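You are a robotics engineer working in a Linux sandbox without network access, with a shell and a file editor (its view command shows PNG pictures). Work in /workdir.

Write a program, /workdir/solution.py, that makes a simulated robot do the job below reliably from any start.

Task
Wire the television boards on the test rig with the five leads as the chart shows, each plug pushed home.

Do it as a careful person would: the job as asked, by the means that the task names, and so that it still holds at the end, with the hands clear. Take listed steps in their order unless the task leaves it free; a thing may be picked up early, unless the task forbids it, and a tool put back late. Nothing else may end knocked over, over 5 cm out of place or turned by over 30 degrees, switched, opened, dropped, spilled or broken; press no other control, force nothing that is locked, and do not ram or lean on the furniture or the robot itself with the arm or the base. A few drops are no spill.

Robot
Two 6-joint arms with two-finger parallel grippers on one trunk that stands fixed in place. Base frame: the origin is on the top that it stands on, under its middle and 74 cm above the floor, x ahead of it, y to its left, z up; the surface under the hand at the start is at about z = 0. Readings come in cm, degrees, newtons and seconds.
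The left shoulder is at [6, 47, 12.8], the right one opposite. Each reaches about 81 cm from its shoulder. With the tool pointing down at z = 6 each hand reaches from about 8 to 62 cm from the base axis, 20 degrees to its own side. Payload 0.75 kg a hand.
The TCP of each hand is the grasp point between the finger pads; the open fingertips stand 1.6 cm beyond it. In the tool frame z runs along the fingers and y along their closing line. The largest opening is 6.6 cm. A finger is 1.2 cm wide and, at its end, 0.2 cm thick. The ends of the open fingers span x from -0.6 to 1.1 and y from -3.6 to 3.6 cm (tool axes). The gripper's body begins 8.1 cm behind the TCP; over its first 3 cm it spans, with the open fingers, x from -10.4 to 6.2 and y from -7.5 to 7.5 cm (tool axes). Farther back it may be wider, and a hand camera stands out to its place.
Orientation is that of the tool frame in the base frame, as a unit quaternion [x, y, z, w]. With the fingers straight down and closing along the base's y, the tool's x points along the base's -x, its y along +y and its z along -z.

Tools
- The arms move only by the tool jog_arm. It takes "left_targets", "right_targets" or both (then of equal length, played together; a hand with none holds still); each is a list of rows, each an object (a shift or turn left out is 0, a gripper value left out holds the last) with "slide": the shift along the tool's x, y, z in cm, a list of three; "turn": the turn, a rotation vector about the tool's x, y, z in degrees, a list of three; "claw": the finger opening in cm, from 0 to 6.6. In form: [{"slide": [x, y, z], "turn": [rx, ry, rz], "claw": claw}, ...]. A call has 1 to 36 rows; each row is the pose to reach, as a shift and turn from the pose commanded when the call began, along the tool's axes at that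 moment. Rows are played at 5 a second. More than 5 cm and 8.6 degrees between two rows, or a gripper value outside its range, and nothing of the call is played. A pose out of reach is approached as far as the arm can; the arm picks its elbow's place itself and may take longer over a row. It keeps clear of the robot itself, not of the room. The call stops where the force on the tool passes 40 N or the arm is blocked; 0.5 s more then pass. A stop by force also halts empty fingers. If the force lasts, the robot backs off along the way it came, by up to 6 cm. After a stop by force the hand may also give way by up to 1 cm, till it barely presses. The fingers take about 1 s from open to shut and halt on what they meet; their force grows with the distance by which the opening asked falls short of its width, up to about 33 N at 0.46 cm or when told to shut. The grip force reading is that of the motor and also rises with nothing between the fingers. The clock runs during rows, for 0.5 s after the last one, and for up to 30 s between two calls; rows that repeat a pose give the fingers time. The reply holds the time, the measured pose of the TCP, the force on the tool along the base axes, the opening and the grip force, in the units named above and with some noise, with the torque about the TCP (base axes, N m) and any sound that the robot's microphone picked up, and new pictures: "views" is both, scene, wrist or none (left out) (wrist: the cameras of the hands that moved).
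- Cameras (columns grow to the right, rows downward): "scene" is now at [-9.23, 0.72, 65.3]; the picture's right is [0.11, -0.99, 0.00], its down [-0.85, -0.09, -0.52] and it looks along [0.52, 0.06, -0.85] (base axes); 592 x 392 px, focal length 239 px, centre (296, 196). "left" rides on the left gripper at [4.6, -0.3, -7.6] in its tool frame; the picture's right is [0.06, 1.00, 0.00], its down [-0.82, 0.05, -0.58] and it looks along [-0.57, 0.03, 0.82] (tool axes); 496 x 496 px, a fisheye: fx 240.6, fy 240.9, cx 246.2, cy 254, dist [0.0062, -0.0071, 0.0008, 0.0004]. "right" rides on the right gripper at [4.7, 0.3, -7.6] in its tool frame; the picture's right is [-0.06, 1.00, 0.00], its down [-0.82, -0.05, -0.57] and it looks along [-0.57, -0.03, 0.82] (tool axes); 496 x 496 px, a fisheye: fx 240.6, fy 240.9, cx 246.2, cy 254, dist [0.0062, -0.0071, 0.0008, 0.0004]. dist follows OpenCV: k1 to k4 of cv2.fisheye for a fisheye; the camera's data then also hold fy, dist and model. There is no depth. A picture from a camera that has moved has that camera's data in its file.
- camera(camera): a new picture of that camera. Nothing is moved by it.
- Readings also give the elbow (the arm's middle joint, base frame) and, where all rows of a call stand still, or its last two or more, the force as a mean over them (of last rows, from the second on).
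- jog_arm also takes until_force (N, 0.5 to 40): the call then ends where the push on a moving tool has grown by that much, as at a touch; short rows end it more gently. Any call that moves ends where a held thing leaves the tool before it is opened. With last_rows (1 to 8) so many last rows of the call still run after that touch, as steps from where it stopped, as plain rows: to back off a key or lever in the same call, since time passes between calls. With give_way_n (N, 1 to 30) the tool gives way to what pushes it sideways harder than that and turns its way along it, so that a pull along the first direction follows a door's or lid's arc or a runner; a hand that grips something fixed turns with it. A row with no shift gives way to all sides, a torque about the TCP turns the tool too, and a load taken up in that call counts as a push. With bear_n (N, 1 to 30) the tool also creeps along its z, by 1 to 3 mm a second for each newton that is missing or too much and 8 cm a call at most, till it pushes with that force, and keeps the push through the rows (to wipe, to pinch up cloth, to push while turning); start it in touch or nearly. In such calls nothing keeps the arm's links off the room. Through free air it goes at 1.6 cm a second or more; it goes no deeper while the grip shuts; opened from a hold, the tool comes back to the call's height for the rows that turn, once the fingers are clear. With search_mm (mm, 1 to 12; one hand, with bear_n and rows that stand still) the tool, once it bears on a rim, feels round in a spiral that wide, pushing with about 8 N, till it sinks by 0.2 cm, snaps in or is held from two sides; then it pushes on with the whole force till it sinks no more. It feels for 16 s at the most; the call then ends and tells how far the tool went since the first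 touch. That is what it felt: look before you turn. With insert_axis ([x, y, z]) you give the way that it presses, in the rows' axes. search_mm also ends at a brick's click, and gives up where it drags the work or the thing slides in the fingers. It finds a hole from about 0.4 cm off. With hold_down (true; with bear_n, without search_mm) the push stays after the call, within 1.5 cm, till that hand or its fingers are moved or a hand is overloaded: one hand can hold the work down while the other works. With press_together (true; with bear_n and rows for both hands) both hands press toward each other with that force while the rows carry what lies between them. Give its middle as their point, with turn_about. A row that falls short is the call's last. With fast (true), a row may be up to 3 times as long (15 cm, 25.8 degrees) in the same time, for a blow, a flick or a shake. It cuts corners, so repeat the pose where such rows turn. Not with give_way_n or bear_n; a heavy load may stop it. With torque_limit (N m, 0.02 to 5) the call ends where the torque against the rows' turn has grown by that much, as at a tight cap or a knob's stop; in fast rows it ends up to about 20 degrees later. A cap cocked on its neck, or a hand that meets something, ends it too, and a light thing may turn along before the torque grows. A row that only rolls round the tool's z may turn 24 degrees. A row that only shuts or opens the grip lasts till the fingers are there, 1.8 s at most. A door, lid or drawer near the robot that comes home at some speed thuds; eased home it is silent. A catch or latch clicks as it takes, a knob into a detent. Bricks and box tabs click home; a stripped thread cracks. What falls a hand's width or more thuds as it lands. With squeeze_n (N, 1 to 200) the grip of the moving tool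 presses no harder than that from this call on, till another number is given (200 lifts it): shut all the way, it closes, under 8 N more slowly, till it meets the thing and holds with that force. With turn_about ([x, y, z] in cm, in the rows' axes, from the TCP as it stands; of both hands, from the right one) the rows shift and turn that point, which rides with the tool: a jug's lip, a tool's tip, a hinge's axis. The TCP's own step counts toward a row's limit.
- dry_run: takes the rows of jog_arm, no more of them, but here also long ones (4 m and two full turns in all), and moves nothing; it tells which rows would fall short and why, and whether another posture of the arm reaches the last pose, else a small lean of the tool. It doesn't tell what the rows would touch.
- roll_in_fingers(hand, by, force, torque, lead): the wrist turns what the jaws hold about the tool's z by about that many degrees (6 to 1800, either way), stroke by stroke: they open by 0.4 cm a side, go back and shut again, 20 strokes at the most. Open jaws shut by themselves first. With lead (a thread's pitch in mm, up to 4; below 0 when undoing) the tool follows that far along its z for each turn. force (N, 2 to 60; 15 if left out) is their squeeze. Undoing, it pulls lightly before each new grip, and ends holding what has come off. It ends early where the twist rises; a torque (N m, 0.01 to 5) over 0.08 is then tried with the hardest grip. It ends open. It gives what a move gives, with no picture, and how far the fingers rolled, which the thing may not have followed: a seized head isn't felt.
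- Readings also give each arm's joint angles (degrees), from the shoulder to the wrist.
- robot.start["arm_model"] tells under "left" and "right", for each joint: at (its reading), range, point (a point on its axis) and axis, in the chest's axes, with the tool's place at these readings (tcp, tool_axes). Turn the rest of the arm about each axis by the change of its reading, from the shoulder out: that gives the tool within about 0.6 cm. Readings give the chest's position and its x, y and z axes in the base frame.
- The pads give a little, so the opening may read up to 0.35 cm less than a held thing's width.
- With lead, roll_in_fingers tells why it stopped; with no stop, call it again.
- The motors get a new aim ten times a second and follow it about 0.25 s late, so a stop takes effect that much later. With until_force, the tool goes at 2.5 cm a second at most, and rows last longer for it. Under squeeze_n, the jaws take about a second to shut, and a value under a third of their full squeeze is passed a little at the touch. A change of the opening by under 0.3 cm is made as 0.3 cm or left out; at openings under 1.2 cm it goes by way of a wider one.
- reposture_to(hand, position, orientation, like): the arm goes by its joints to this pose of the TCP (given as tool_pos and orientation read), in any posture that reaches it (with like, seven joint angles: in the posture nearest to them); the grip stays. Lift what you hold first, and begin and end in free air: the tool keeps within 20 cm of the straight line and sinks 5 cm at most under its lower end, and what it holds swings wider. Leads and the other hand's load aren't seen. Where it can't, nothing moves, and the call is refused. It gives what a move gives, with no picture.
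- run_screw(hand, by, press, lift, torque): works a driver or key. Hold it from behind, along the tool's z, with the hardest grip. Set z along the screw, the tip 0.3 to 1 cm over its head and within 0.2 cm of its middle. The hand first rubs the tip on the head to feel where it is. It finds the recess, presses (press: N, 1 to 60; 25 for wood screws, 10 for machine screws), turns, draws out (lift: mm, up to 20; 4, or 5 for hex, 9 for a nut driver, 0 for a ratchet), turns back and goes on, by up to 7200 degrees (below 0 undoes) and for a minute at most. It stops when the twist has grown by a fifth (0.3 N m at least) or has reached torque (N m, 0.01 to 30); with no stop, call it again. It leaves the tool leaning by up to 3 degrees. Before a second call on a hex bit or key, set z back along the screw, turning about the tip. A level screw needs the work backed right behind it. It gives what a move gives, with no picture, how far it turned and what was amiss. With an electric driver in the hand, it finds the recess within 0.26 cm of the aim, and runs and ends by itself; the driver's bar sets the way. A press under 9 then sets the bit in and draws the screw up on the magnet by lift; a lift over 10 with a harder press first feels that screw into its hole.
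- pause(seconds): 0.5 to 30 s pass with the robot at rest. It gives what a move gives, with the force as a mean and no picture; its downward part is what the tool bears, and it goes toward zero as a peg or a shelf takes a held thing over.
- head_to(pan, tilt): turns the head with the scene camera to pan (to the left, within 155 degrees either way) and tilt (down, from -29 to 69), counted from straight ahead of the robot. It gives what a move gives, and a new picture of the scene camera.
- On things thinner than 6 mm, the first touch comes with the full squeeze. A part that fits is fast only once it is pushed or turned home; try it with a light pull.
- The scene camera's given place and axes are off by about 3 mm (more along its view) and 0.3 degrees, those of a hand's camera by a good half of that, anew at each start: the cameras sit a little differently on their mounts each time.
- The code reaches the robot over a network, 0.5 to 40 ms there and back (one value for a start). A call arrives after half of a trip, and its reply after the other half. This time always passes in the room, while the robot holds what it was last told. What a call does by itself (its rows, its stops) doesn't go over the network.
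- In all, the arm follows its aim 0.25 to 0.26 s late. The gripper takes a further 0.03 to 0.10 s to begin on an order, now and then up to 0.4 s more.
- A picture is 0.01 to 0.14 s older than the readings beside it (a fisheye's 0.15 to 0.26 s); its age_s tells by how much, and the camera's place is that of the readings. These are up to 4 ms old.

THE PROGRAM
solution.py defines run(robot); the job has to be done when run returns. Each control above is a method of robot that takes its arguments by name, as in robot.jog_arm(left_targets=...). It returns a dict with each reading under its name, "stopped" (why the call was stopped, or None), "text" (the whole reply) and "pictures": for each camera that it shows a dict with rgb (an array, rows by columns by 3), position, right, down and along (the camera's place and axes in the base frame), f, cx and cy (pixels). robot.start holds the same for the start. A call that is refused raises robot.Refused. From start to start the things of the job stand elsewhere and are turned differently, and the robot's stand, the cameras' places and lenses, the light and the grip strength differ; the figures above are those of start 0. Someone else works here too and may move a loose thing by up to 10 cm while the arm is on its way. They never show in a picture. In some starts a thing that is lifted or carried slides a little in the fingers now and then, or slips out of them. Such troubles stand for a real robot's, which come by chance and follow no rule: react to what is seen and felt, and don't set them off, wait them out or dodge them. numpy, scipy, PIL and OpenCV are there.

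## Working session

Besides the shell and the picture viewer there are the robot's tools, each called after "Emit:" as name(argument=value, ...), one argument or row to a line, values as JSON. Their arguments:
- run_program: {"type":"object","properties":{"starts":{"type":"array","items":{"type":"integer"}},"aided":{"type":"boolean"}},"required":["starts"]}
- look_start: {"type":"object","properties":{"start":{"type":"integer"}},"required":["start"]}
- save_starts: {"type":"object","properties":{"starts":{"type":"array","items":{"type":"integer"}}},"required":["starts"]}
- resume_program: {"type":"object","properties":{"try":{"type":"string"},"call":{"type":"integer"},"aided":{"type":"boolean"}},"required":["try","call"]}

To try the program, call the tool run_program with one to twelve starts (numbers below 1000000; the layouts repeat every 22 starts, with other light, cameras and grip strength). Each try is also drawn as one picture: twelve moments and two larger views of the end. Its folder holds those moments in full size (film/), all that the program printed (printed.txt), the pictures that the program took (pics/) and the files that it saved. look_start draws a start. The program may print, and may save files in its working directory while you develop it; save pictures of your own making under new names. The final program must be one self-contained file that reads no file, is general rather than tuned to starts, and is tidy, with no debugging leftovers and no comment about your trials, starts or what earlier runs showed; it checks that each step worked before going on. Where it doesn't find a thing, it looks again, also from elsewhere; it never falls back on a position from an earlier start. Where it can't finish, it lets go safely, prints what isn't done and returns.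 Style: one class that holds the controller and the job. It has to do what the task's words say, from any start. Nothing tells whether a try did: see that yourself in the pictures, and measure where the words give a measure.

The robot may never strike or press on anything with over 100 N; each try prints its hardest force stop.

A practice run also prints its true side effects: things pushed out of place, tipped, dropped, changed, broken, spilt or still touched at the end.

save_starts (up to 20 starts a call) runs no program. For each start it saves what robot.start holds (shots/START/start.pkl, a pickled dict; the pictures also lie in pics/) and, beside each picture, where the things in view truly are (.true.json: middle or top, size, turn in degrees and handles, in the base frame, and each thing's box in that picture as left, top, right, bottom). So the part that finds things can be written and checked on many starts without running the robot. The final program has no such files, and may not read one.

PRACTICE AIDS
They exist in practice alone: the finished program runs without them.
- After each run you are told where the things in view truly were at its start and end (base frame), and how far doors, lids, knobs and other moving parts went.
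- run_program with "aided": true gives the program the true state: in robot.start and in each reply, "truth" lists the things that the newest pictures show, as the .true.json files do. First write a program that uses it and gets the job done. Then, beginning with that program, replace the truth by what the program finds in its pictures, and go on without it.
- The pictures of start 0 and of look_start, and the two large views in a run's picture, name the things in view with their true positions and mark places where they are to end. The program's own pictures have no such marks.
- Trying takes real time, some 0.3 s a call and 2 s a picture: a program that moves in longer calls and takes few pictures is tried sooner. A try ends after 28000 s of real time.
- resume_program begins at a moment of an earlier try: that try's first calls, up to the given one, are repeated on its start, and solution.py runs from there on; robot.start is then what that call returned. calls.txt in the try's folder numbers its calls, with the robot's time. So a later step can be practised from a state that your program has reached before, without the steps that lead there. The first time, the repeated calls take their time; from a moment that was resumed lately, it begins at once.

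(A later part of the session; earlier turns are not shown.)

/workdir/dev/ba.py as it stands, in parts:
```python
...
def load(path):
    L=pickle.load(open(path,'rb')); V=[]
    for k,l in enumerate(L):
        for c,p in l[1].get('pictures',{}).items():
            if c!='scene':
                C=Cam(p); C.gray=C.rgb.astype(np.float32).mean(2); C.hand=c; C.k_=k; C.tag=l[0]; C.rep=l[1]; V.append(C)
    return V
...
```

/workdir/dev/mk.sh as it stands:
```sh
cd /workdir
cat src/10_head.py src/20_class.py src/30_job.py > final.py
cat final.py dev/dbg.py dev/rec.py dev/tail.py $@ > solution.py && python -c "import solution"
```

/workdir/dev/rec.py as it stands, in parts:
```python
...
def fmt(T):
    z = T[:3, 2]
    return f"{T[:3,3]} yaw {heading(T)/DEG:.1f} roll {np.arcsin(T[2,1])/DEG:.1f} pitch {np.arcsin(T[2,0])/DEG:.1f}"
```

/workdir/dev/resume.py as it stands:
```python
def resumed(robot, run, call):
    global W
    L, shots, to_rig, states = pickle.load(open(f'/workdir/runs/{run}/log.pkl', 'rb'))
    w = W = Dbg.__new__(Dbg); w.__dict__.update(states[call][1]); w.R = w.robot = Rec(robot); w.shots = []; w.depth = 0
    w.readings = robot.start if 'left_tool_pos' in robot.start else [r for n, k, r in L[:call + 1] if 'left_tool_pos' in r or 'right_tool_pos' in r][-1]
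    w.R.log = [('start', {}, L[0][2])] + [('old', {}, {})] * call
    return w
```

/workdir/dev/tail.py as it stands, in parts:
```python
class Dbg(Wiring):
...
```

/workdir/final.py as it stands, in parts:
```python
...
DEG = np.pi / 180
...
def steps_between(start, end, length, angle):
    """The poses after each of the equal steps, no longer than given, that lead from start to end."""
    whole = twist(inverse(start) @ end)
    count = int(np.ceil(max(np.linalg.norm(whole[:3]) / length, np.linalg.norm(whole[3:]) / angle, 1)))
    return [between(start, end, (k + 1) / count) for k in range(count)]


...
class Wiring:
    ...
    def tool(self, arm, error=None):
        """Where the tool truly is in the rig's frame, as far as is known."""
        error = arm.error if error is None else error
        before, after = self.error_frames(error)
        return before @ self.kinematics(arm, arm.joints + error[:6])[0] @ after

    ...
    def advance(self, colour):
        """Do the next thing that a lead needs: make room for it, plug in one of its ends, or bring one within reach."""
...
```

```bash
cd /workdir && grep -h "seated" runs/035_start317/printed.txt | tail -12 | cut -c1-200; echo; cat runs/03[0-5]_*/printed.txt runs/02[0-8]_*/printed.txt 2>/dev/null | grep "seated" | awk '{for(i=1;i<=NF;i++) if($i=="yaw"){y=$(i+1); if (y>2.5||y<-2.5) print}}' | cut -c1-160 | head -40
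```

```text
[366]    seated 1 home 34 1.0 [0.01 0.05 0.02] yaw 0.0 roll -0.1 pitch -0.8
[403]    seated 0 home 34 1.0 [-0.03  0.03  0.01] yaw 0.6 roll -0.2 pitch 1.5
[408]  seated 0 home 33 1.0 [-0.02  0.02 -0.  ] yaw 0.6 roll -0.0 pitch 0.6
[408]  seated 1 home 33 1.0 [ 0.04  0.01 -0.02] yaw 0.5 roll 1.0 pitch -1.0
[413]  seated 2 home 24 0.65 [ 0.03  0.04 -0.02] yaw 0.4 roll 0.6 pitch -1.1
[413]  seated 3 home 25 0.76 [ 0.06  0.02 -0.04] yaw -1.0 roll 0.0 pitch -0.9
[419]  seated 4 home 41 0.89 [-0.    0.01  0.01] yaw 1.5 roll 2.0 pitch -0.6
[419]  seated 5 home 41 0.91 [ 0.02 -0.05  0.01] yaw -2.3 roll -2.7 pitch -0.7
[419]  seated 6 home 34 0.97 [ 0.02 -0.06  0.  ] yaw 0.7 roll 0.8 pitch -2.1
[424]  seated 7 home 30 0.81 [-0.   -0.05  0.02] yaw 1.5 roll 1.3 pitch -0.4
[424]  seated 8 home 24 0.73 [ 0.01 -0.05 -0.02] yaw -1.6 roll 0.5 pitch 0.1
[429]  seated 9 home 33 1.0 [-0.04  0.13  0.01] yaw -4.8 roll 0.5 pitch -2.3

[930]  seated 7 NOT HOME 30 0.81 [-0.18  0.04 -0.07] yaw -3.4 roll 0.7 pitch 4.4
[585]  seated 8 NOT HOME 36 0.86 [-0.31  0.09 -0.05] yaw -5.7 roll -3.0 pitch 3.2
[595]  seated 8 NOT HOME 34 1.0 [-0.29  0.08 -0.03] yaw -3.1 roll -0.1 pitch 0.6
[646]  seated 8 home 38 0.83 [-0.06 -0.03 -0.  ] yaw -3.3 roll -2.2 pitch 0.6
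[1026]  seated 4 home 40 0.87 [-0.   -0.04 -0.01] yaw 2.7 roll 2.7 pitch -0.5
[631]  seated 8 NOT HOME 30 0.91 [-0.37  0.2   0.02] yaw -5.6 roll 0.5 pitch -0.2
[636]  seated 8 NOT HOME 34 1.0 [-0.34  0.26 -0.04] yaw -10.2 roll -0.6 pitch 3.8
[734]  seated 8 NOT HOME 46 1.0 [-0.16  0.14 -0.04] yaw -7.2 roll -3.9 pitch 4.5
[744]  seated 8 NOT HOME 34 1.0 [-0.16  0.13 -0.01] yaw -4.6 roll -0.4 pitch 4.3
[863]  seated 5 NOT HOME 33 1.0 [-0.22 -0.14 -0.02] yaw 4.9 roll 0.7 pitch 4.2
[868]  seated 5 NOT HOME 33 1.0 [-0.24 -0.07  0.01] yaw 2.8 roll 0.4 pitch 4.0
[873]  seated 8 home 26 0.79 [-0.07 -0.01 -0.04] yaw -3.8 roll -1.1 pitch -0.0
[929]  seated 4 home 42 0.91 [-0.   -0.05  0.  ] yaw 2.7 roll 2.9 pitch -1.4
[934]  seated 8 NOT HOME 46 1.0 [-0.1   0.03 -0.01] yaw -5.4 roll -3.9 pitch 0.4
[939]  seated 9 home 37 0.8 [ 0.01 -0.03 -0.  ] yaw -2.7 roll -1.9 pitch -1.0
[436]  seated 5 home 43 0.93 [ 0.   -0.04  0.  ] yaw -2.8 roll -3.5 pitch -0.3
[429]  seated 4 home 40 0.87 [-0.06 -0.05  0.01] yaw 2.7 roll 2.6 pitch 0.5
[429]  seated 5 home 46 1.0 [-0.07 -0.04  0.01] yaw -2.9 roll -3.6 pitch 0.5
[434]  seated 8 home 38 0.83 [-0.03 -0.04 -0.  ] yaw -2.7 roll -2.3 pitch -0.1
[434]  seated 8 home 39 0.85 [ 0.   -0.03  0.  ] yaw -3.0 roll -3.3 pitch -0.7
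[415]  seated 4 home 36 0.78 [-0.02  0.02  0.01] yaw 2.7 roll 1.9 pitch -1.7
[428]  seated 8 home 35 0.76 [ 0.05 -0.05  0.02] yaw -2.8 roll -2.4 pitch -4.7
[429]  seated 9 home 33 1.0 [-0.04  0.13  0.01] yaw -4.8 roll 0.5 pitch -2.3
[478]  seated 8 home 26 0.79 [-0.03 -0.03 -0.03] yaw -2.7 roll -1.0 pitch -0.2
[483]  seated 9 NOT HOME 32 0.97 [-0.07  0.18  0.02] yaw -6.9 roll 0.6 pitch -2.7
[488]  seated 9 NOT HOME 34 1.0 [-0.05  0.16 -0.02] yaw -7.1 roll -0.7 pitch -1.8
[523]    seated 9 home 34 1.0 [-0.04  0.06  0.  ] yaw -3.8 roll -0.2 pitch -0.9
[545]  seated 8 home 26 0.79 [-0.02 -0.02 -0.03] yaw -3.7 roll -1.3 pitch -0.6
[550]  seated 9 home 33 1.0 [-0.04  0.09  0.  ] yaw -3.2 roll 0.3 pitch -3.3
[573]  seated 9 home 21 0.64 [-0.01 -0.05 -0.01] yaw -3.1 roll -0.3 pitch -0.2
[454]  seated 8 home 33 1.0 [-0.02 -0.04 -0.03] yaw -2.7 roll 0.4 pitch 0.0
[455]  seated 8 home 31 0.94 [-0.   -0.07 -0.03] yaw -2.6 roll -2.2 pitch -1.1
[424]  seated 8 home 40 0.87 [-0.05 -0.02  0.01] yaw -3.0 roll -3.4 pitch -0.2
[373]  seated 8 home 32 0.84 [-0.01 -0.06  0.  ] yaw 3.5 roll 1.7 pitch -1.2
[560]  seated 8 home 37 0.8 [-0.02 -0.04 -0.  ] yaw -2.6 roll -2.0 pitch 0.1
```

```bash
cd /workdir && f=$(grep -l "seated 9 NOT HOME 32 0.97" runs/*/printed.txt); echo $f; d=$(basename $(dirname $f)); grep -v '^$' $f | awk '{n=substr($0,2,4)+0; if(n>=470&&n<=555)print}' | cut -c1-170; grep -l "pop" runs/0[23]*/printed.txt
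```

```text
runs/021_start139/printed.txt
[473]  rig right ok 217 0.94 [0.04 0.03 0.05] [ 0.16  0.18 -0.14] at [-2.5  -0.58  9.92]
[473]  seated 4 home 33 1.0 [ 0.02 -0.02 -0.02] yaw 0.3 roll 0.3 pitch -1.4
[473]  seated 5 home 31 0.94 [-0.02 -0.03  0.04] yaw -1.2 roll -0.6 pitch -1.0
[473]  seated 6 home 34 0.94 [ 0.02 -0.05 -0.  ] yaw 1.2 roll 0.2 pitch -1.3
[478]  rig right ok 152 0.97 [-0.04 -0.06 -0.17] [-0.21  0.08  0.14] at [ -2.56 -17.41  10.04]
[478]  seated 7 home 37 1.0 [ 0.03 -0.02 -0.02] yaw -0.3 roll -0.6 pitch -1.6
[478]  seated 8 home 26 0.79 [-0.03 -0.03 -0.03] yaw -2.7 roll -1.0 pitch -0.2
[483]  rig right ok 111 0.95 [-0.08 -0.07 -0.2 ] [-0.27  0.35  0.01] at [ -2.68 -29.11  10.1 ]
[483]  seated 9 NOT HOME 32 0.97 [-0.07  0.18  0.02] yaw -6.9 roll 0.6 pitch -2.7
[488]  rig right ok 152 1.0 [ 0.   -0.03 -0.02] [-0.01  0.03  0.05] at [ -2.38 -25.27  10.  ]
[488]  seated 9 NOT HOME 34 1.0 [-0.05  0.16 -0.02] yaw -7.1 roll -0.7 pitch -1.8
[488] > advance green
[488]  > plug_in green [ -1.05 -26.01   3.81] yaw -7.1 roll -0.7 pitch -1.8 9
[491]   plan right tilt 15 slack 28.9 30.0 crowd 0.0
[491]   > pick right green [ -1.05 -26.01   3.81] yaw -7.1 roll -0.7 pitch -1.8
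[493]    rig right ok 160 0.91 [-0.02 -0.03 -0.09] [-0.07 -0.01 -0.09] at [ -2.75 -25.89  10.1 ]
[493]    again ok [ -1.08 -26.01   3.84] yaw -8.4 roll -0.6 pitch -1.9
[494]    grip 2.5 2.54 0.0 F [0.0, 0.2, 1.4]   at [ -2.72 -25.88  10.03]
[497]    rig right ok 107 0.85 [-0.06  0.02 -0.08] [-0.21 -0.05  0.05] at [ -1.86 -25.94   6.86]
[497]    again ok [ -1.15 -25.99   3.9 ] yaw -7.5 roll 0.2 pitch -1.1
[498]    > set_down right [ -1.33 -25.97   5.05] yaw -7.5 roll 0.0 pitch -15.0
[501]    < set_down True
[502]    shut 0.0 1.3 30.4 F [-1.4, 0.2, 2.1]   at [ -1.33 -26.     4.97]
[502]   < pick True
[502]   > insert right green 9
[503]    move  F [2.36, 1.99, -1.09] tip [-1.86 -0.19 -0.02]  pop
[504]    rig right ok 70 0.99 [-0.05  0.04 -0.07] [-0.05  0.42  0.26] at [ -3.65 -26.31   4.88]
[504]    held ok 15 0.88 d [0.15 0.   0.09] [-0.07 -1.91  0.1 ] toe [ 0.29 -0.01 -0.49] tilt 14 w 1.3
[505]    move  F [-2.0, -1.44, -0.16] tip [-0.37 -0.09  0.07]  
[506]    move  F [-0.49, -0.59, 0.77] tip [-0.46  0.06  0.05]  
[507]    rig right ok 60 0.98 [-0.02 -0.02 -0.  ] [ 0.04  0.01 -0.  ] at [ -2.35 -26.13   4.93]
[508]    move  F [-4.74, -1.44, 2.41] tip [-0.07  0.06  0.12]  
[509]    move [2. 0. 0.] F [-6.62, -1.53, 0.87] tip [-0.02  0.1   0.09]  
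[510]    move [ 2.   -0.38 -0.72] F [-5.19, 0.18, 7.83] tip [-0.    0.1   0.08]  
[511]    move [ 2.   -0.77 -1.34] F [-5.37, -0.22, 6.8] tip [-0.    0.1   0.08]  
[512]    move [ 2.   -1.19 -1.98] F [-4.66, 1.5, 6.15] tip [-0.    0.1   0.08]  
[513]    move [ 2.   -1.57 -2.63] F [-3.45, 1.78, 9.18] tip [0.   0.11 0.09]  
[514]    move [ 2.   -2.01 -3.31] F [-4.54, 1.91, 9.83] tip [0.   0.11 0.09]  
[515]    move [ 2.   -2.43 -3.99] F [-5.29, 2.18, 10.82] tip [-0.    0.11  0.07]  
[515]    > press right 9 [0, 0]
[516]     move [5.   0.   0.25] F [-8.89, -1.79, 2.53] tip [0.05 0.09 0.1 ]  
[517]     move [9.   0.   0.45] F [-14.2, -3.7, 3.31] tip [0.15 0.05 0.1 ]  
[518]     move [13.    0.    0.65] F [-15.38, -1.7, -0.82] tip [0.25 0.04 0.12]  
[519]     move [17.    0.    0.85] F [-12.19, 0.2, -6.09] tip [ 0.58 -0.    0.12]  snap
[520]     move  F [1.37, 1.34, -5.48] tip [0.59 0.   0.11]  
[520]    < press True
[520]   < insert True
[521]   grip 2.5 2.48 0.1 F [0.3, -0.6, -1.2]   at [ -1.25 -26.19   5.02]
[523]   rig right ok 121 0.99 [ 0.02 -0.07 -0.08] [-0.12  0.08 -0.06] at [ -2.32 -26.14   8.9 ]
[523]   > inspect [9] right
[523]    seated 9 home 34 1.0 [-0.04  0.06  0.  ] yaw -3.8 roll -0.2 pitch -0.9
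[523]  < plug_in True
[523] > inspect [0, 1, 2, 3, 4, 5, 6, 7, 8, 9]
[529]  rig left ok 111 0.9 [-0.05 -0.03 -0.06] [-0.03  0.35  0.01] at [-2.68 25.95 10.18]
[529]  seated 0 home 33 1.0 [-0.02  0.04 -0.  ] yaw 0.6 roll -0.8 pitch -1.7
[529]  seated 1 home 25 0.86 [ 0.04  0.01 -0.02] yaw 1.4 roll 1.5 pitch -0.9
[534]  rig left ok 150 0.93 [-0.03 -0.03  0.11] [-0.37  0.16  0.07] at [-2.95 12.27 10.17]
[534]  seated 2 home 26 0.7 [ 0.05  0.05 -0.03] yaw 1.5 roll 0.6 pitch -3.3
[534]  seated 3 home 24 0.75 [ 0.05  0.01 -0.04] yaw -1.6 roll -1.0 pitch -1.4
[540]  rig right ok 252 0.94 [0.04 0.02 0.05] [ 0.22  0.24 -0.08] at [-2.41 -0.47 10.08]
[540]  seated 4 home 42 0.91 [-0.01 -0.05  0.01] yaw 2.2 roll 2.3 pitch -2.2
[540]  seated 5 home 40 0.87 [-0.   -0.06  0.02] yaw -1.5 roll -2.2 pitch -1.0
[540]  seated 6 home 33 0.92 [ 0.02 -0.06  0.  ] yaw 0.6 roll 0.2 pitch -1.5
[545]  rig right ok 159 0.95 [-0.03 -0.04 -0.13] [-0.15  0.06  0.02] at [ -2.42 -17.1   10.04]
[545]  seated 7 home 42 0.84 [ 0.   -0.04  0.  ] yaw 1.1 roll 1.4 pitch -2.0
[545]  seated 8 home 26 0.79 [-0.02 -0.02 -0.03] yaw -3.7 roll -1.3 pitch -0.6
[550]  rig right ok 107 0.96 [-0.03 -0.1  -0.19] [-0.32  0.26  0.12] at [ -2.59 -29.2    9.85]
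[550]  seated 9 home 33 1.0 [-0.04  0.09  0.  ] yaw -3.2 roll 0.3 pitch -3.3
runs/021_start139/printed.txt
runs/031_start147/printed.txt
runs/031_start156/printed.txt
runs/031_start161/printed.txt
runs/032_start156/printed.txt
runs/032_start161/printed.txt
```

```bash
cd /workdir && cat dev/resume.py; echo ------; cat dev/x10.py; echo ------; sed -n 1,200p dev/tail.py; sed -n 212,222p runs/035_start317/calls.txt; ls runs/035_start317 | grep -v jpg
```

```text
def resumed(robot, run, call):
    global W
    L, shots, to_rig, states = pickle.load(open(f'/workdir/runs/{run}/log.pkl', 'rb'))
    w = W = Dbg.__new__(Dbg); w.__dict__.update(states[call][1]); w.R = w.robot = Rec(robot); w.shots = []; w.depth = 0
    w.readings = robot.start if 'left_tool_pos' in robot.start else [r for n, k, r in L[:call + 1] if 'left_tool_pos' in r or 'right_tool_pos' in r][-1]
    w.R.log = [('start', {}, L[0][2])] + [('old', {}, {})] * call
    return w
------
RUN, CALL = '032_start147', 594
def run(robot):
    w = resumed(robot, RUN, CALL); w.tries = Counter(); w.loose = {}
    try:
        for colour in ('green',):
            while w.free_sockets(colour) and w.tries[colour] < 4:
                w.advance(colour)
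        w.p('PLUGGED', w.plugged)
    finally: print('\n' * 2000)
------


class Dbg(Wiring):
    def __init__(s, robot):
        s.R = Rec(robot); s.n = 0; s.shots = []; s.depth = 0
        super().__init__(s.R)
    def p(s, *a): print(f'[{len(s.R.log)-1:3d}]' + ' ' * s.depth, *a)
    def mark(s, v, pose_, colour, col=(255, 0, 255)):
        v.items.append((plug_model(colour), pose_, col)); s.shot(v)
    def shot(s, v):
        items = [(rig_model(s.plugged), inverse(v.camera), (0, 255, 0), None)] + [(m, inverse(v.camera) @ p, c, None) for m, p, c in v.items]
        cv2.imwrite(f'd{v.call:03d}_{v.tag}.jpg', overlay(v, items, 2))
    def look(s, arm):
        v = super().look(arm); v.call = len(s.R.log) - 1; v.items = []; v.tag = s.stack[-1]; v.hand = arm.hand
        for old in s.shots[-2:]:
            if 'view' in old: old['camera'] = old.pop('view').camera
        s.shots.append(dict(call=v.call, hand=arm.hand, view=v, mount=arm.mount, opening=arm.opening, held=arm.held, plugged=dict(s.plugged), camera0=v.camera, doubt=arm.doubt, tag=v.tag))
        return v
    def sight_rig(s, arm, v):
        t0 = s.tool(arm); f = super().sight_rig(arm, v); d = twist(s.tool(arm) @ inverse(t0))
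        s.p('rig', arm.hand, 'ok' if f.good else 'BAD', f.count, round(f.share, 2), s.tool(arm)[:3, 3] - t0[:3, 3], d[3:] / DEG, 'at', s.tool(arm)[:3, 3]); s.shot(v)
        return f
    def sight_plug(s, arm, v, colour, *a, **k):
        h0 = arm.held; f = super().sight_plug(arm, v, colour, *a, **k); d = twist(inverse(h0) @ arm.held)
        s.p('held', 'BAD' if not f.good else 'SLID' if np.abs(d[:3]).max() > 0.3 or np.abs(d[3:]).max() > 6 * DEG else 'ok', f.count, round(f.share, 2), 'd', d[:3], d[3:] / DEG, 'toe', apply(inverse(arm.held), FINGER_TOE), 'tilt', round(np.arcsin(arm.held[2, 0]) / DEG), 'w', arm.opening); s.mark(v, f.pose, colour)
        return f
    def sight_seated(s, v, socket):
        f = super().sight_seated(v, socket)
        s.p('seated', socket, 'home' if f.home else 'NOT HOME', f.count, round(f.share, 2), fmt(inverse(home_pose(socket)) @ f.pose)); s.mark(v, f.pose, s.plugged[socket])
        return f
    def find_again(s, arm, colour, plug, within):
        r, v = super().find_again(arm, colour, plug, within)
        if r is None: s.p('again NOTHING')
        else: s.p('again', 'ok' if r[2, 2] > np.cos(7 * DEG) else 'TILTED', fmt(r)); s.mark(v, r, colour, (0, 255, 255))
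        return r, v
    def move(s, arm, *g, **k):
        r = super().move(arm, *g, **k); F = s.readings.get(arm.hand + '_mean force', s.readings[arm.hand + '_force']); ins = s.socket is not None and arm.held is not None
        if 'push' in k or not r or np.linalg.norm(F) > 12 or s.readings.get('heard') or ins:
            s.p('move', np.array(k['push']) if 'push' in k else '', 'F', F, 'tip' if ins else 'miss', s.tip(arm, s.socket) if ins else s.tool(arm)[:3, 3] - g[-1][:3, 3], s.readings['stopped'] or '', s.readings.get('heard') or '')
        return r
    def go(s, arm, *g, **k):
        r = super().go(arm, *g, **k)
        if not r: s.p('GO FAILED', s.tool(arm)[:3, 3] - g[-1][:3, 3], s.readings['stopped'])
        return r
    def grip(s, arm, o):
        r = super().grip(arm, o); s.p('grip' if o else 'shut', round(o, 1), arm.opening, s.readings[arm.hand + '_grasp_force'], 'F', s.readings[arm.hand + '_force'], s.readings['stopped'] or '', s.readings.get('heard') or '', 'at', s.tool(arm)[:3, 3]); return r
    def can_reach(s, arm, *t):
        r = super().can_reach(arm, *t)
        if not r: s.p('UNREACHABLE', arm.hand, t[-1][:3, 3], s.R.log[-1][2]['text'][:300] if s.R.log[-1][0] == 'dry_run' else '')
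        return r
    def plan_grip(s, colour, plug, goal, *a):
        r = super().plan_grip(colour, plug, goal, *a)
        if r[0]: g = r[1].tool; s.p('plan', r[0].hand, 'tilt', round(np.arcsin(g[0, 2]) / DEG), 'slack', round(s.slack(r[0], plug @ g), 1), round(s.slack(r[0], goal @ g), 1), 'crowd', round(s.crowding(plug @ g, r[1].width + 1.1), 2))
        else: s.p('NO PLAN')
        return r
    socket = None
    stack = ['top']
def _trace(name):
    f = getattr(Wiring, name)
    def g(s, *a, **k):
        def sh(x): return x.hand if hasattr(x, 'hand') else fmt(x) if getattr(x, 'shape', 0) == (4, 4) else [sh(y) for y in x] if isinstance(x, (list, tuple)) else round(float(x), 1) if isinstance(x, float) else x
        s.p('>', name, *[sh(x) for x in (a[:3] if name == 'pick' else a)]); s.depth += 1; s.stack.append(name)
        if name in ('advance', 'pick', 'carry'): s.states[len(s.R.log) - 1] = (name, copy.deepcopy({k: v for k, v in s.__dict__.items() if k not in ('R', 'robot', 'shots', 'states', 'readings', 'loose')}))
        if name == 'insert': s.socket = a[2]
        r = f(s, *a, **k); s.depth -= 1; s.stack.pop()
        if name == 'insert': s.socket = None
        if r is not None: s.p('<', name, 'FAILED' if r is False else sh(r))
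        return r
    setattr(Dbg, name, g)
Dbg.states = {}
for _n in ('prepare', 'advance', 'survey', 'pick', 'carry', 'insert', 'lay_down', 'press', 'inspect', 'lay_aside', 'plug_in', 'set_down', 'shift', 'free_up'):
    if hasattr(Wiring, _n): _trace(_n)
_spot = spot_plugs
def spot_plugs(view, colour, centre, radius, level=0):
    r = _spot(view, colour, centre, radius, level)
    for f in r: W.p('HIGH' if level else 'spot', colour, round(f.merit, 2), f.count, round(f.share, 2), fmt(f.pose)); W.mark(view, f.pose, colour)
    W.shots[-1].update(colour=colour, centre=centre, radius=radius)
    return r
_over = lies_over
def lies_over(view, colour, plug, other, *a):
    r = _over(view, colour, plug, other, *a); W.p('OVER' if r else 'NOT OVER', colour, other, *a); return r
_way = way_past_cords
def way_past_cords(*a):
    r = _way(*a)
    if abs(r) > 0.01: W.p('SIDESTEP', round(r, 1))
    return r
def dump(w):
    for sh in w.shots:
        if 'view' in sh: sh['camera'] = sh.pop('view').camera
    pickle.dump((w.R.log, w.shots, w.to_rig, w.states), open('log.pkl', 'wb'))
def run(robot):
    global W
    W = w = Dbg(robot)
    try: w.run()
    finally:
        dump(w); print('\n' * 2000)
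212 287.0 s jog_arm
213 288.3 s jog_arm
214 289.6 s jog_arm
215 291.5 s jog_arm
216 293.4 s jog_arm
217 293.4 s camera
218 294.4 s jog_arm
219 295.7 s jog_arm
220 297.8 s jog_arm
221 297.9 s dry_run
222 301.0 s jog_arm
calls.txt
film
film.png
log.pkl
pics
printed.txt
solution.py
```

```bash
cd /workdir && python - <<'E'
import pickle,sys
from types import SimpleNamespace
L,shots,to_rig,states=pickle.load(open('runs/035_start317/log.pkl','rb'))
for i,(n,k,r) in enumerate(L):
    if 'truth' in r and r['truth'] and i>=215:
        g=[t for t in r['truth'] if t.get('name','').startswith('green')]
        print(i,n,[(t['name'][6:],t.get('middle'),t.get('turn')) for t in g] if i>217 else g)
E
```

```text
215 jog_arm [{'name': 'green lead', 'centre': [24.1, -15.3, 1.2], 'corners': [[34.0, -26.4, 4.0], [25.7, 0.8, 0.5], [20.0, -6.9, 0.2], [25.0, -24.7, 1.9]], 'top_z': 4.0}, {'name': 'green plug', 'centre': [26.7, 2.3, 0.5], 'size': [1.4, 1.0, 2.7], 'yaw': -34.0, 'tilt': 90, 'foot_top_z': [0.0, 1.0]}, {'name': 'green plug', 'centre': [35.9, -26.4, 4.0], 'size': [1.4, 1.0, 2.7], 'yaw': -90.0, 'tilt': 89, 'foot_top_z': [3.5, 4.5]}]
216 jog_arm [{'name': 'green lead', 'centre': [24.1, -15.3, 1.2], 'corners': [[34.0, -26.4, 4.0], [25.7, 0.8, 0.5], [20.0, -6.9, 0.2], [25.0, -24.7, 1.9]], 'top_z': 4.0}, {'name': 'green plug', 'centre': [26.7, 2.3, 0.5], 'size': [1.4, 1.0, 2.7], 'yaw': -34.0, 'tilt': 90, 'foot_top_z': [0.0, 1.0]}, {'name': 'green plug', 'centre': [35.9, -26.4, 4.0], 'size': [1.4, 1.0, 2.7], 'yaw': -90.0, 'tilt': 89, 'foot_top_z': [3.5, 4.5]}]
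217 camera [{'name': 'green lead', 'centre': [24.1, -15.3, 1.2], 'corners': [[34.0, -26.4, 4.0], [25.7, 0.8, 0.5], [20.0, -6.9, 0.2], [25.0, -24.7, 1.9]], 'top_z': 4.0}, {'name': 'green plug', 'centre': [26.7, 2.3, 0.5], 'size': [1.4, 1.0, 2.7], 'yaw': -34.0, 'tilt': 90, 'foot_top_z': [0.0, 1.0]}, {'name': 'green plug', 'centre': [35.9, -26.4, 4.0], 'size': [1.4, 1.0, 2.7], 'yaw': -90.0, 'tilt': 89, 'foot_top_z': [3.5, 4.5]}]
218 jog_arm [('lead', None, None), ('plug', None, None), ('plug', None, None)]
219 jog_arm [('lead', None, None), ('plug', None, None), ('plug', None, None)]
220 jog_arm [('lead', None, None), ('plug', None, None), ('plug', None, None)]
221 dry_run [('lead', None, None), ('plug', None, None), ('plug', None, None)]
222 jog_arm [('lead', None, None), ('plug', None, None), ('plug', None, None)]
223 camera [('lead', None, None), ('plug', None, None), ('plug', None, None)]
224 dry_run [('lead', None, None), ('plug', None, None), ('plug', None, None)]
225 jog_arm [('lead', None, None), ('plug', None, None), ('plug', None, None)]
226 camera [('lead', None, None), ('plug', None, None), ('plug', None, None)]
227 jog_arm [('lead', None, None), ('plug', None, None), ('plug', None, None)]
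228 jog_arm [('lead', None, None), ('plug', None, None), ('plug', None, None)]
229 camera [('lead', None, None), ('plug', None, None), ('plug', None, None)]
230 jog_arm [('lead', None, None), ('plug', None, None), ('plug', None, None)]
231 jog_arm [('lead', None, None), ('plug', None, None), ('plug', None, None)]
232 jog_arm [('lead', None, None), ('plug', None, None), ('plug', None, None)]
233 jog_arm [('lead', None, None), ('plug', None, None), ('plug', None, None)]
234 jog_arm [('lead', None, None), ('plug', None, None), ('plug', None, None)]
235 jog_arm [('lead', None, None), ('plug', None, None), ('plug', None, None)]
236 jog_arm [('lead', None, None), ('plug', None, None), ('plug', None, None)]
237 jog_arm [('lead', None, None), ('plug', None, None), ('plug', None, None)]
238 jog_arm [('lead', None, None), ('plug', None, None), ('plug', None, None)]
239 jog_arm [('lead', None, None), ('plug', None, None), ('plug', None, None)]
240 jog_arm [('lead', None, None), ('plug', None, None), ('plug', None, None)]
241 jog_arm [('lead', None, None), ('plug', None, None), ('plug', None, None)]
242 jog_arm [('lead', None, None), ('plug', None, None), ('plug', None, None)]
243 jog_arm [('lead', None, None), ('plug', None, None), ('plug', None, None)]
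244 camera [('lead', None, None), ('plug', None, None), ('plug', None, None)]
245 jog_arm [('lead', None, None), ('plug', None, None), ('plug', None, None)]
246 camera [('lead', None, None), ('plug', None, None), ('plug', None, None)]
247 jog_arm [('lead', None, None), ('plug', None, None), ('plug', None, None)]
248 jog_arm [('lead', None, None), ('plug', None, None), ('plug', None, None)]
249 jog_arm [('lead', None, None), ('plug', None, None), ('plug', None, None)]
250 jog_arm [('lead', None, None), ('plug', None, None), ('plug', None, None)]
251 jog_arm [('lead', None, None), ('plug', None, None), ('plug', None, None)]
252 jog_arm [('lead', None, None), ('plug', None, None), ('plug', None, None)]
253 jog_arm [('lead', None, None), ('plug', None, None), ('plug', None, None)]
254 jog_arm [('lead', None, None), ('plug', None, None), ('plug', None, None)]
255 jog_arm [('lead', None, None), ('plug', None, None), ('plug', None, None)]
256 jog_arm [('lead', None, None), ('plug', None, None), ('plug', None, None)]
257 camera [('lead', None, None), ('plug', None, None), ('plug', None, None)]
258 jog_arm [('lead', None, None), ('plug', None, None), ('plug', None, None)]
259 jog_arm [('lead', None, None), ('plug', None, None), ('plug', None, None)]
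260 dry_run [('lead', None, None), ('plug', None, None), ('plug', None, None)]
261 jog_arm [('lead', None, None), ('plug', None, None), ('plug', None, None)]
262 camera [('lead', None, None), ('plug', None, None), ('plug', None, None)]
263 dry_run [('lead', None, None), ('plug', None, None), ('plug', None, None)]
264 jog_arm [('lead', None, None), ('plug', None, None), ('plug', None, None)]
265 camera [('lead', None, None), ('plug', None, None), ('plug', None, None)]
266 jog_arm [('lead', None, None), ('plug', None, None), ('plug', None, None)]
267 jog_arm [('lead', None, None), ('plug', None, None), ('plug', None, None)]
268 camera [('lead', None, None), ('plug', None, None), ('plug', None, None)]
269 jog_arm [('lead', None, None), ('plug', None, None), ('plug', None, None)]
270 jog_arm [('lead', None, None), ('plug', None, None), ('plug', None, None)]
271 jog_arm [('lead', None, None), ('plug', None, None), ('plug', None, None)]
272 jog_arm [('lead', None, None), ('plug', None, None), ('plug', None, None)]
273 jog_arm [('lead', None, None), ('plug', None, None), ('plug', None, None)]
274 jog_arm [('lead', None, None), ('plug', None, None), ('plug', None, None)]
275 jog_arm [('lead', None, None), ('plug', None, None), ('plug', None, None)]
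276 jog_arm [('lead', None, None), ('plug', None, None), ('plug', None, None)]
277 jog_arm [('lead', None, None), ('plug', None, None), ('plug', None, None)]
278 camera [('lead', None, None), ('plug', None, None), ('plug', None, None)]
279 jog_arm [('lead', None, None), ('plug', None, None), ('plug', None, None)]
280 jog_arm [('lead', None, None), ('plug', None, None), ('plug', None, None)]
281 camera [('lead', None, None), ('plug', None, None), ('plug', None, None)]
282 jog_arm [('lead', None, None), ('plug', None, None), ('plug', None, None)]
283 jog_arm [('lead', None, None), ('plug', None, None), ('plug', None, None)]
284 jog_arm [('lead', None, None), ('plug', None, None), ('plug', None, None)]
285 jog_arm [('lead', None, None), ('plug', None, None), ('plug', None, None)]
286 jog_arm [('lead', None, None), ('plug', None, None), ('plug', None, None)]
287 jog_arm [('lead', None, None), ('plug', None, None), ('plug', None, None)]
288 jog_arm [('lead', None, None), ('plug', None, None), ('plug', None, None)]
289 jog_arm [('lead', None, None), ('plug', None, None), ('plug', None, None)]
290 jog_arm [('lead', None, None), ('plug', None, None), ('plug', None, None)]
291 jog_arm [('lead', None, None), ('plug', None, None), ('plug', None, None)]
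292 camera [('lead', None, None), ('plug', None, None), ('plug', None, None)]
293 jog_arm [('lead', None, None), ('plug', None, None), ('plug', None, None)]
294 jog_arm [('lead', None, None), ('plug', None, None), ('plug', None, None)]
295 dry_run [('lead', None, None), ('plug', None, None), ('plug', None, None)]
296 jog_arm [('lead', None, None), ('plug', None, None), ('plug', None, None)]
297 camera [('lead', None, None), ('plug', None, None), ('plug', None, None)]
298 dry_run [('lead', None, None), ('plug', None, None), ('plug', None, None)]
299 jog_arm [('lead', None, None), ('plug', None, None), ('plug', None, None)]
300 camera [('lead', None, None), ('plug', None, None), ('plug', None, None)]
301 jog_arm [('lead', None, None), ('plug', None, None), ('plug', None, None)]
302 jog_arm [('lead', None, None), ('plug', None, None), ('plug', None, None)]
303 jog_arm [('lead', None, None), ('plug', None, None), ('plug', None, None)]
304 camera [('lead', None, None), ('plug', None, None), ('plug', None, None)]
305 jog_arm [('lead', None, None), ('plug', None, None), ('plug', None, None)]
306 jog_arm [('lead', None, None), ('plug', None, None), ('plug', None, None)]
307 jog_arm [('lead', None, None), ('plug', None, None), ('plug', None, None)]
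308 jog_arm [('lead', None, None), ('plug', None, None), ('plug', None, None)]
309 jog_arm [('lead', None, None), ('plug', None, None), ('plug', None, None)]
310 jog_arm [('lead', None, None), ('plug', None, None), ('plug', None, None)]
311 jog_arm [('lead', None, None), ('plug', None, None), ('plug', None, None)]
312 jog_arm [('lead', None, None), ('plug', None, None), ('plug', None, None)]
313 jog_arm [('lead', None, None), ('plug', None, None), ('plug', None, None)]
314 camera [('lead', None, None), ('plug', None, None), ('plug', None, None)]
315 jog_arm [('lead', None, None), ('plug', None, None), ('plug', None, None)]
316 camera [('lead', None, None), ('plug', None, None), ('plug', None, None)]
317 jog_arm [('lead', None, None), ('plug', None, None), ('plug', None, None)]
318 jog_arm [('lead', None, None), ('plug', None, None), ('plug', None, None)]
319 jog_arm [('lead', None, None), ('plug', None, None), ('plug', None, None)]
320 jog_arm [('lead', None, None), ('plug', None, None), ('plug', None, None)]
321 jog_arm [('lead', None, None), ('plug', None, None), ('plug', None, None)]
322 jog_arm [('lead', None, None), ('plug', None, None), ('plug', None, None)]
323 jog_arm [('lead', None, None), ('plug', None, None), ('plug', None, None)]
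324 jog_arm [('lead', None, None), ('plug', None, None), ('plug', None, None)]
325 jog_arm [('lead', None, None), ('plug', None, None), ('plug', None, None)]
326 jog_arm [('lead', None, None), ('plug', None, None), ('plug', None, None)]
327 jog_arm [('lead', None, None), ('plug', None, None), ('plug', None, None)]
328 camera [('lead', None, None), ('plug', None, None), ('plug', None, None)]
329 jog_arm [('lead', None, None), ('plug', None, None), ('plug', None, None)]
330 jog_arm [('lead', None, None), ('plug', None, None), ('plug', None, None)]
331 dry_run [('lead', None, None), ('plug', None, None), ('plug', None, None)]
332 jog_arm [('lead', None, None), ('plug', None, None), ('plug', None, None)]
333 camera [('lead', None, None), ('plug', None, None), ('plug', None, None)]
334 dry_run [('lead', None, None), ('plug', None, None), ('plug', None, None)]
335 jog_arm [('lead', None, None), ('plug', None, None), ('plug', None, None)]
336 camera [('lead', None, None), ('plug', None, None), ('plug', None, None)]
337 jog_arm [('lead', None, None), ('plug', None, None), ('plug', None, None)]
338 jog_arm [('lead', None, None), ('plug', None, None), ('plug', None, None)]
339 camera [('lead', None, None), ('plug', None, None), ('plug', None, None)]
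340 jog_arm [('lead', None, None), ('plug', None, None), ('plug', None, None)]
341 jog_arm [('lead', None, None), ('plug', None, None), ('plug', None, None)]
342 jog_arm [('lead', None, None), ('plug', None, None), ('plug', None, None)]
343 jog_arm [('lead', None, None), ('plug', None, None), ('plug', None, None)]
344 jog_arm [('lead', None, None), ('plug', None, None), ('plug', None, None)]
345 jog_arm [('lead', None, None), ('plug', None, None), ('plug', None, None)]
346 jog_arm [('lead', None, None), ('plug', None, None), ('plug', None, None)]
347 jog_arm [('lead', None, None), ('plug', None, None), ('plug', None, None)]
348 jog_arm [('lead', None, None), ('plug', None, None), ('plug', None, None)]
349 jog_arm [('lead', None, None), ('plug', None, None), ('plug', None, None)]
350 jog_arm [('lead', None, None), ('plug', None, None), ('plug', None, None)]
351 camera [('lead', None, None), ('plug', None, None), ('plug', None, None)]
352 jog_arm [('lead', None, None), ('plug', None, None), ('plug', None, None)]
353 camera [('lead', None, None), ('plug', None, None), ('plug', None, None)]
354 jog_arm [('lead', None, None), ('plug', None, None), ('plug', None, None)]
355 jog_arm [('lead', None, None), ('plug', None, None), ('plug', None, None)]
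356 jog_arm [('lead', None, None), ('plug', None, None), ('plug', None, None)]
357 jog_arm [('lead', None, None), ('plug', None, None), ('plug', None, None)]
358 jog_arm [('lead', None, None), ('plug', None, None), ('plug', None, None)]
359 jog_arm [('lead', None, None), ('plug', None, None), ('plug', None, None)]
360 jog_arm [('lead', None, None), ('plug', None, None), ('plug', None, None)]
361 jog_arm [('lead', None, None), ('plug', None, None), ('plug', None, None)]
362 jog_arm [('lead', None, None), ('plug', None, None), ('plug', None, None)]
363 jog_arm [('lead', None, None), ('plug', None, None), ('plug', None, None)]
364 jog_arm [('lead', None, None), ('plug', None, None), ('plug', None, None)]
365 jog_arm [('lead', None, None), ('plug', None, None), ('plug', None, None)]
366 camera [('lead', None, None), ('plug', None, None), ('plug', None, None)]
367 jog_arm [('lead', None, None), ('plug', None, None), ('plug', None, None)]
368 jog_arm [('lead', None, None), ('plug', None, None), ('plug', None, None)]
369 dry_run [('lead', None, None), ('plug', None, None), ('plug', None, None)]
370 jog_arm [('lead', None, None), ('plug', None, None), ('plug', None, None)]
371 camera [('lead', None, None), ('plug', None, None), ('plug', None, None)]
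372 dry_run [('lead', None, None), ('plug', None, None), ('plug', None, None)]
373 jog_arm [('lead', None, None), ('plug', None, None), ('plug', None, None)]
374 jog_arm [('lead', None, None), ('plug', None, None), ('plug', None, None)]
375 camera [('lead', None, None), ('plug', None, None), ('plug', None, None)]
376 jog_arm [('lead', None, None), ('plug', None, None), ('plug', None, None)]
377 jog_arm [('lead', None, None), ('plug', None, None), ('plug', None, None)]
378 jog_arm [('lead', None, None), ('plug', None, None), ('plug', None, None)]
379 camera [('lead', None, None), ('plug', None, None), ('plug', None, None)]
380 jog_arm [('lead', None, None), ('plug', None, None), ('plug', None, None)]
381 jog_arm [('lead', None, None), ('plug', None, None), ('plug', None, None)]
382 jog_arm [('lead', None, None), ('plug', None, None), ('plug', None, None)]
383 jog_arm [('lead', None, None), ('plug', None, None), ('plug', None, None)]
384 jog_arm [('lead', None, None), ('plug', None, None), ('plug', None, None)]
385 jog_arm [('lead', None, None), ('plug', None, None), ('plug', None, None)]
386 jog_arm [('lead', None, None), ('plug', None, None), ('plug', None, None)]
387 jog_arm [('lead', None, None), ('plug', None, None), ('plug', None, None)]
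388 camera [('lead', None, None), ('plug', None, None), ('plug', None, None)]
389 jog_arm [('lead', None, None), ('plug', None, None), ('plug', None, None)]
390 jog_arm [('lead', None, None), ('plug', None, None), ('plug', None, None)]
391 camera [('lead', None, None), ('plug', None, None), ('plug', None, None)]
392 jog_arm [('lead', None, None), ('plug', None, None), ('plug', None, None)]
393 jog_arm [('lead', None, None), ('plug', None, None), ('plug', None, None)]
394 jog_arm [('lead', None, None), ('plug', None, None), ('plug', None, None)]
395 jog_arm [('lead', None, None), ('plug', None, None), ('plug', None, None)]
396 jog_arm [('lead', None, None), ('plug', None, None), ('plug', None, None)]
397 jog_arm [('lead', None, None), ('plug', None, None), ('plug', None, None)]
398 jog_arm [('lead', None, None), ('plug', None, None), ('plug', None, None)]
399 jog_arm [('lead', None, None), ('plug', None, None), ('plug', None, None)]
400 jog_arm [('lead', None, None), ('plug', None, None), ('plug', None, None)]
401 jog_arm [('lead', None, None), ('plug', None, None), ('plug', None, None)]
402 jog_arm [('lead', None, None), ('plug', None, None), ('plug', None, None)]
403 camera [('lead', None, None), ('plug', None, None), ('plug', None, None)]
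404 jog_arm [('lead', None, None), ('plug', None, None), ('plug', None, None)]
405 jog_arm [('lead', None, None), ('plug', None, None), ('plug', None, None)]
406 dry_run [('lead', None, None), ('plug', None, None), ('plug', None, None)]
407 jog_arm [('lead', None, None), ('plug', None, None), ('plug', None, None)]
408 camera [('lead', None, None), ('plug', None, None), ('plug', None, None)]
409 jog_arm [('lead', None, None), ('plug', None, None), ('plug', None, None)]
410 jog_arm [('lead', None, None), ('plug', None, None), ('plug', None, None)]
411 dry_run [('lead', None, None), ('plug', None, None), ('plug', None, None)]
412 jog_arm [('lead', None, None), ('plug', None, None), ('plug', None, None)]
413 camera [('lead', None, None), ('plug', None, None), ('plug', None, None)]
414 jog_arm [('lead', None, None), ('plug', None, None), ('plug', None, None)]
415 jog_arm [('lead', None, None), ('plug', None, None), ('plug', None, None)]
416 jog_arm [('lead', None, None), ('plug', None, None), ('plug', None, None)]
417 dry_run [('lead', None, None), ('plug', None, None), ('plug', None, None)]
418 jog_arm [('lead', None, None), ('plug', None, None), ('plug', None, None)]
419 camera [('lead', None, None), ('plug', None, None), ('plug', None, None)]
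420 jog_arm [('lead', None, None), ('plug', None, None), ('plug', None, None)]
421 jog_arm [('lead', None, None), ('plug', None, None), ('plug', None, None)]
422 dry_run [('lead', None, None), ('plug', None, None), ('plug', None, None)]
423 jog_arm [('lead', None, None), ('plug', None, None), ('plug', None, None)]
424 camera [('lead', None, None), ('plug', None, None), ('plug', None, None)]
425 jog_arm [('lead', None, None), ('plug', None, None), ('plug', None, None)]
426 jog_arm [('lead', None, None), ('plug', None, None), ('plug', None, None)]
427 dry_run [('lead', None, None), ('plug', None, None), ('plug', None, None)]
428 jog_arm [('lead', None, None), ('plug', None, None), ('plug', None, None)]
429 camera [('lead', None, None), ('plug', None, None), ('plug', None, None)]
430 jog_arm [('lead', None, None), ('plug', None, None), ('plug', None, None)]
431 jog_arm [('lead', None, None), ('plug', None, None), ('plug', None, None)]
432 jog_arm [('lead', None, None), ('plug', None, None), ('plug', None, None)]
```

```bash
cd /workdir && cat > dev/lean.py <<'E'
import pickle,sys
L,shots,to_rig,states=pickle.load(open(f'runs/{sys.argv[1]}/log.pkl','rb'))
col=sys.argv[2]; a=int(sys.argv[3]); b=int(sys.argv[4]); last=None
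for i,(n,k,r) in enumerate(L):
    if n=='camera' and a<=i<=b:
        g=[t for t in r.get('truth',[]) if t['name']==col+' plug']
        s=[(t['centre'],t.get('yaw'),t.get('tilt')) for t in g]
        if s!=last: print(i,s)
        last=s
E
python dev/lean.py 035_start317 green 215 440; python - <<'E'
import pickle,glob,collections
C=collections.Counter(); rows=[]
for f in sorted(glob.glob('/workdir/runs/0[23]*/log.pkl')):
    try: L=pickle.load(open(f,'rb'))[0]
    except Exception as e: continue
    last={}
    for n,k,r in L[-45:]:
        if n=='camera':
            for t in r.get('truth',[]) or []:
                if t['name'].endswith('plug') and t['centre'][2]>3.6: last[(t['name'],round(t['centre'][1]/3))]=t
    for (nm,y),t in last.items():
        if 'yaw' in t:
            d=t['yaw']+90; C[int(abs(d))]+=1
            if abs(d)>=4: rows.append((f.split('/')[-2],nm,t['centre'],t['yaw'],t['tilt']))
print(sorted(C.items()))
for r in rows: print(r)
E
```

```text
217 [([26.7, 2.3, 0.5], -34.0, 90), ([35.9, -26.4, 4.0], -90.0, 89)]
244 [([33.4, 2.3, 3.8], -90.0, 90), ([35.9, -26.3, 4.0], -96.0, 90)]
246 [([34.7, 2.2, 4.0], -90.0, 90), ([35.9, -26.3, 4.0], -96.0, 90)]
257 [([36.0, 2.3, 4.0], -90.0, 90), ([35.9, -26.3, 4.0], -96.0, 90)]
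[(0, 335), (1, 48), (2, 4), (3, 2), (4, 1), (6, 1)]
('021_start139', 'green plug', [35.9, -31.4, 4.0], -94.0, 90)
('035_start317', 'green plug', [35.9, -26.3, 4.0], -96.0, 90)
```

```bash
cd /workdir && cat > dev/x11.py <<'E'
RUN, CALL = '035_start317', 217
def tell(w, tag):
    r = w.robot.r.camera(camera='scene')
    g = [t for t in r.get('truth', []) if t['name'].startswith('green')]
    print(tag, [(t['name'][6:], t['centre'], t.get('yaw'), t.get('corners', '')) for t in g])
def run(robot):
    w = resumed(robot, RUN, CALL); w.loose = {}
    go = Dbg.go
    def fine(s, arm, *g, **k):
        if s.stack[-1] == 'carry':
            here = s.tool(arm)
            for goal in g:
                for p in steps_between(here, goal, 1.5, 12 * DEG):
                    r = go(s, arm, p, **k); tell(s, 'carry ' + fmt(s.tool(arm) @ arm.held))
                here = goal
            return r
        r = go(s, arm, *g, **k); tell(s, s.stack[-1]); return r
    Dbg.go = fine
    try:
        w.advance('green')
        w.p('PLUGGED', w.plugged)
    finally: print('\n' * 2000)
E
sh dev/mk.sh dev/resume.py dev/x11.py
```

```text
(no output)
```

Emit:
resume_program(
  try="035_start317",
  call=217,
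  aided=true,
)

```text
start 317: the program ran to its end; ended at 354 s after 64 calls; force stops 0; side effects: none; picture: runs/037_start317/film.png
truly, at the start (base frame, cm): red lead middle [26.9, 36.4, 0.4]; red plug middle [33.4, 43.1, 0.5], turned -63.0 degrees; red plug middle [35.2, 36.8, 0.6], turned -62.0 degrees; black lead middle [24.3, 29.1, 0.5]; black plug middle [32.7, 29.4, 0.5], turned -115.0 degrees; black plug middle [31.2, 22.7, 0.5], turned -114.0 degrees; blue lead middle [17.8, -17.4, 0.4]; blue plug middle [24.0, -11.0, 0.5], turned -65.0 degrees; blue plug middle [26.7, -17.0, 0.5], turned -65.0 degrees; yellow lead middle [18.9, -23.0, 0.3]; yellow plug middle [29.6, -23.1, 0.5], turned -123.0 degrees; yellow plug middle [23.3, -32.7, 0.5], turned -123.0 degrees; green lead middle [18.2, 2.9, 0.2]; green plug middle [28.2, 11.7, 0.5], turned -91.0 degrees; green plug middle [28.0, -6.3, 0.5], turned -91.0 degrees; wiring chart middle [59.5, 3.9, 11.5], turned -90.0 degrees
truly, at the end (base frame, cm): red lead middle [26.9, 36.4, 0.4]; red plug middle [33.4, 43.1, 0.5], turned -63.0 degrees; red plug middle [35.2, 36.8, 0.6], turned -62.0 degrees; black lead middle [24.3, 29.1, 0.5]; black plug middle [32.7, 29.4, 0.5], turned -115.0 degrees; black plug middle [31.2, 22.7, 0.5], turned -114.0 degrees; blue lead middle [27.8, -11.3, 2.7]; blue plug middle [35.9, -8.1, 4.0], turned -90.0 degrees; blue plug middle [35.9, -14.5, 4.0], turned -90.0 degrees; yellow lead middle [27.5, -11.8, 2.8]; yellow plug middle [35.9, -2.9, 4.0], turned -90.0 degrees; yellow plug middle [35.9, -20.6, 3.9], turned -90.0 degrees; green lead middle [27.9, -11.8, 3.2]; green plug middle [35.9, 2.3, 4.0], turned -90.0 degrees; green plug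 middle [35.9, -26.3, 4.0], turned -96.0 degrees; wiring chart middle [59.5, 3.9, 11.5], turned -90.0 degrees
72 0.05 0.01]  snap
[259]     move  F [0.29, 0.37, -4.92] tip [0.74 0.01 0.02]  
[259]    < press True
[259]   < insert True
[260]   grip 2.5 2.48 0.0 F [0.5, 0.5, -1.0]   at [-1.17  2.6   5.36]
[262]   rig left ok 267 0.92 [ 0.07  0.04 -0.01] [-0.01  0.17 -0.06] at [-2.15  2.57  9.33]
[262]   > inspect [4] left
[262]    seated 4 home 34 1.0 [0.03 0.03 0.02] yaw 0.5 roll -0.1 pitch -3.1
[262]  < plug_in True
[262] PLUGGED {6: 'blue', 7: 'blue', 5: 'yellow', 8: 'yellow', 9: 'green', 4: 'green'}
```

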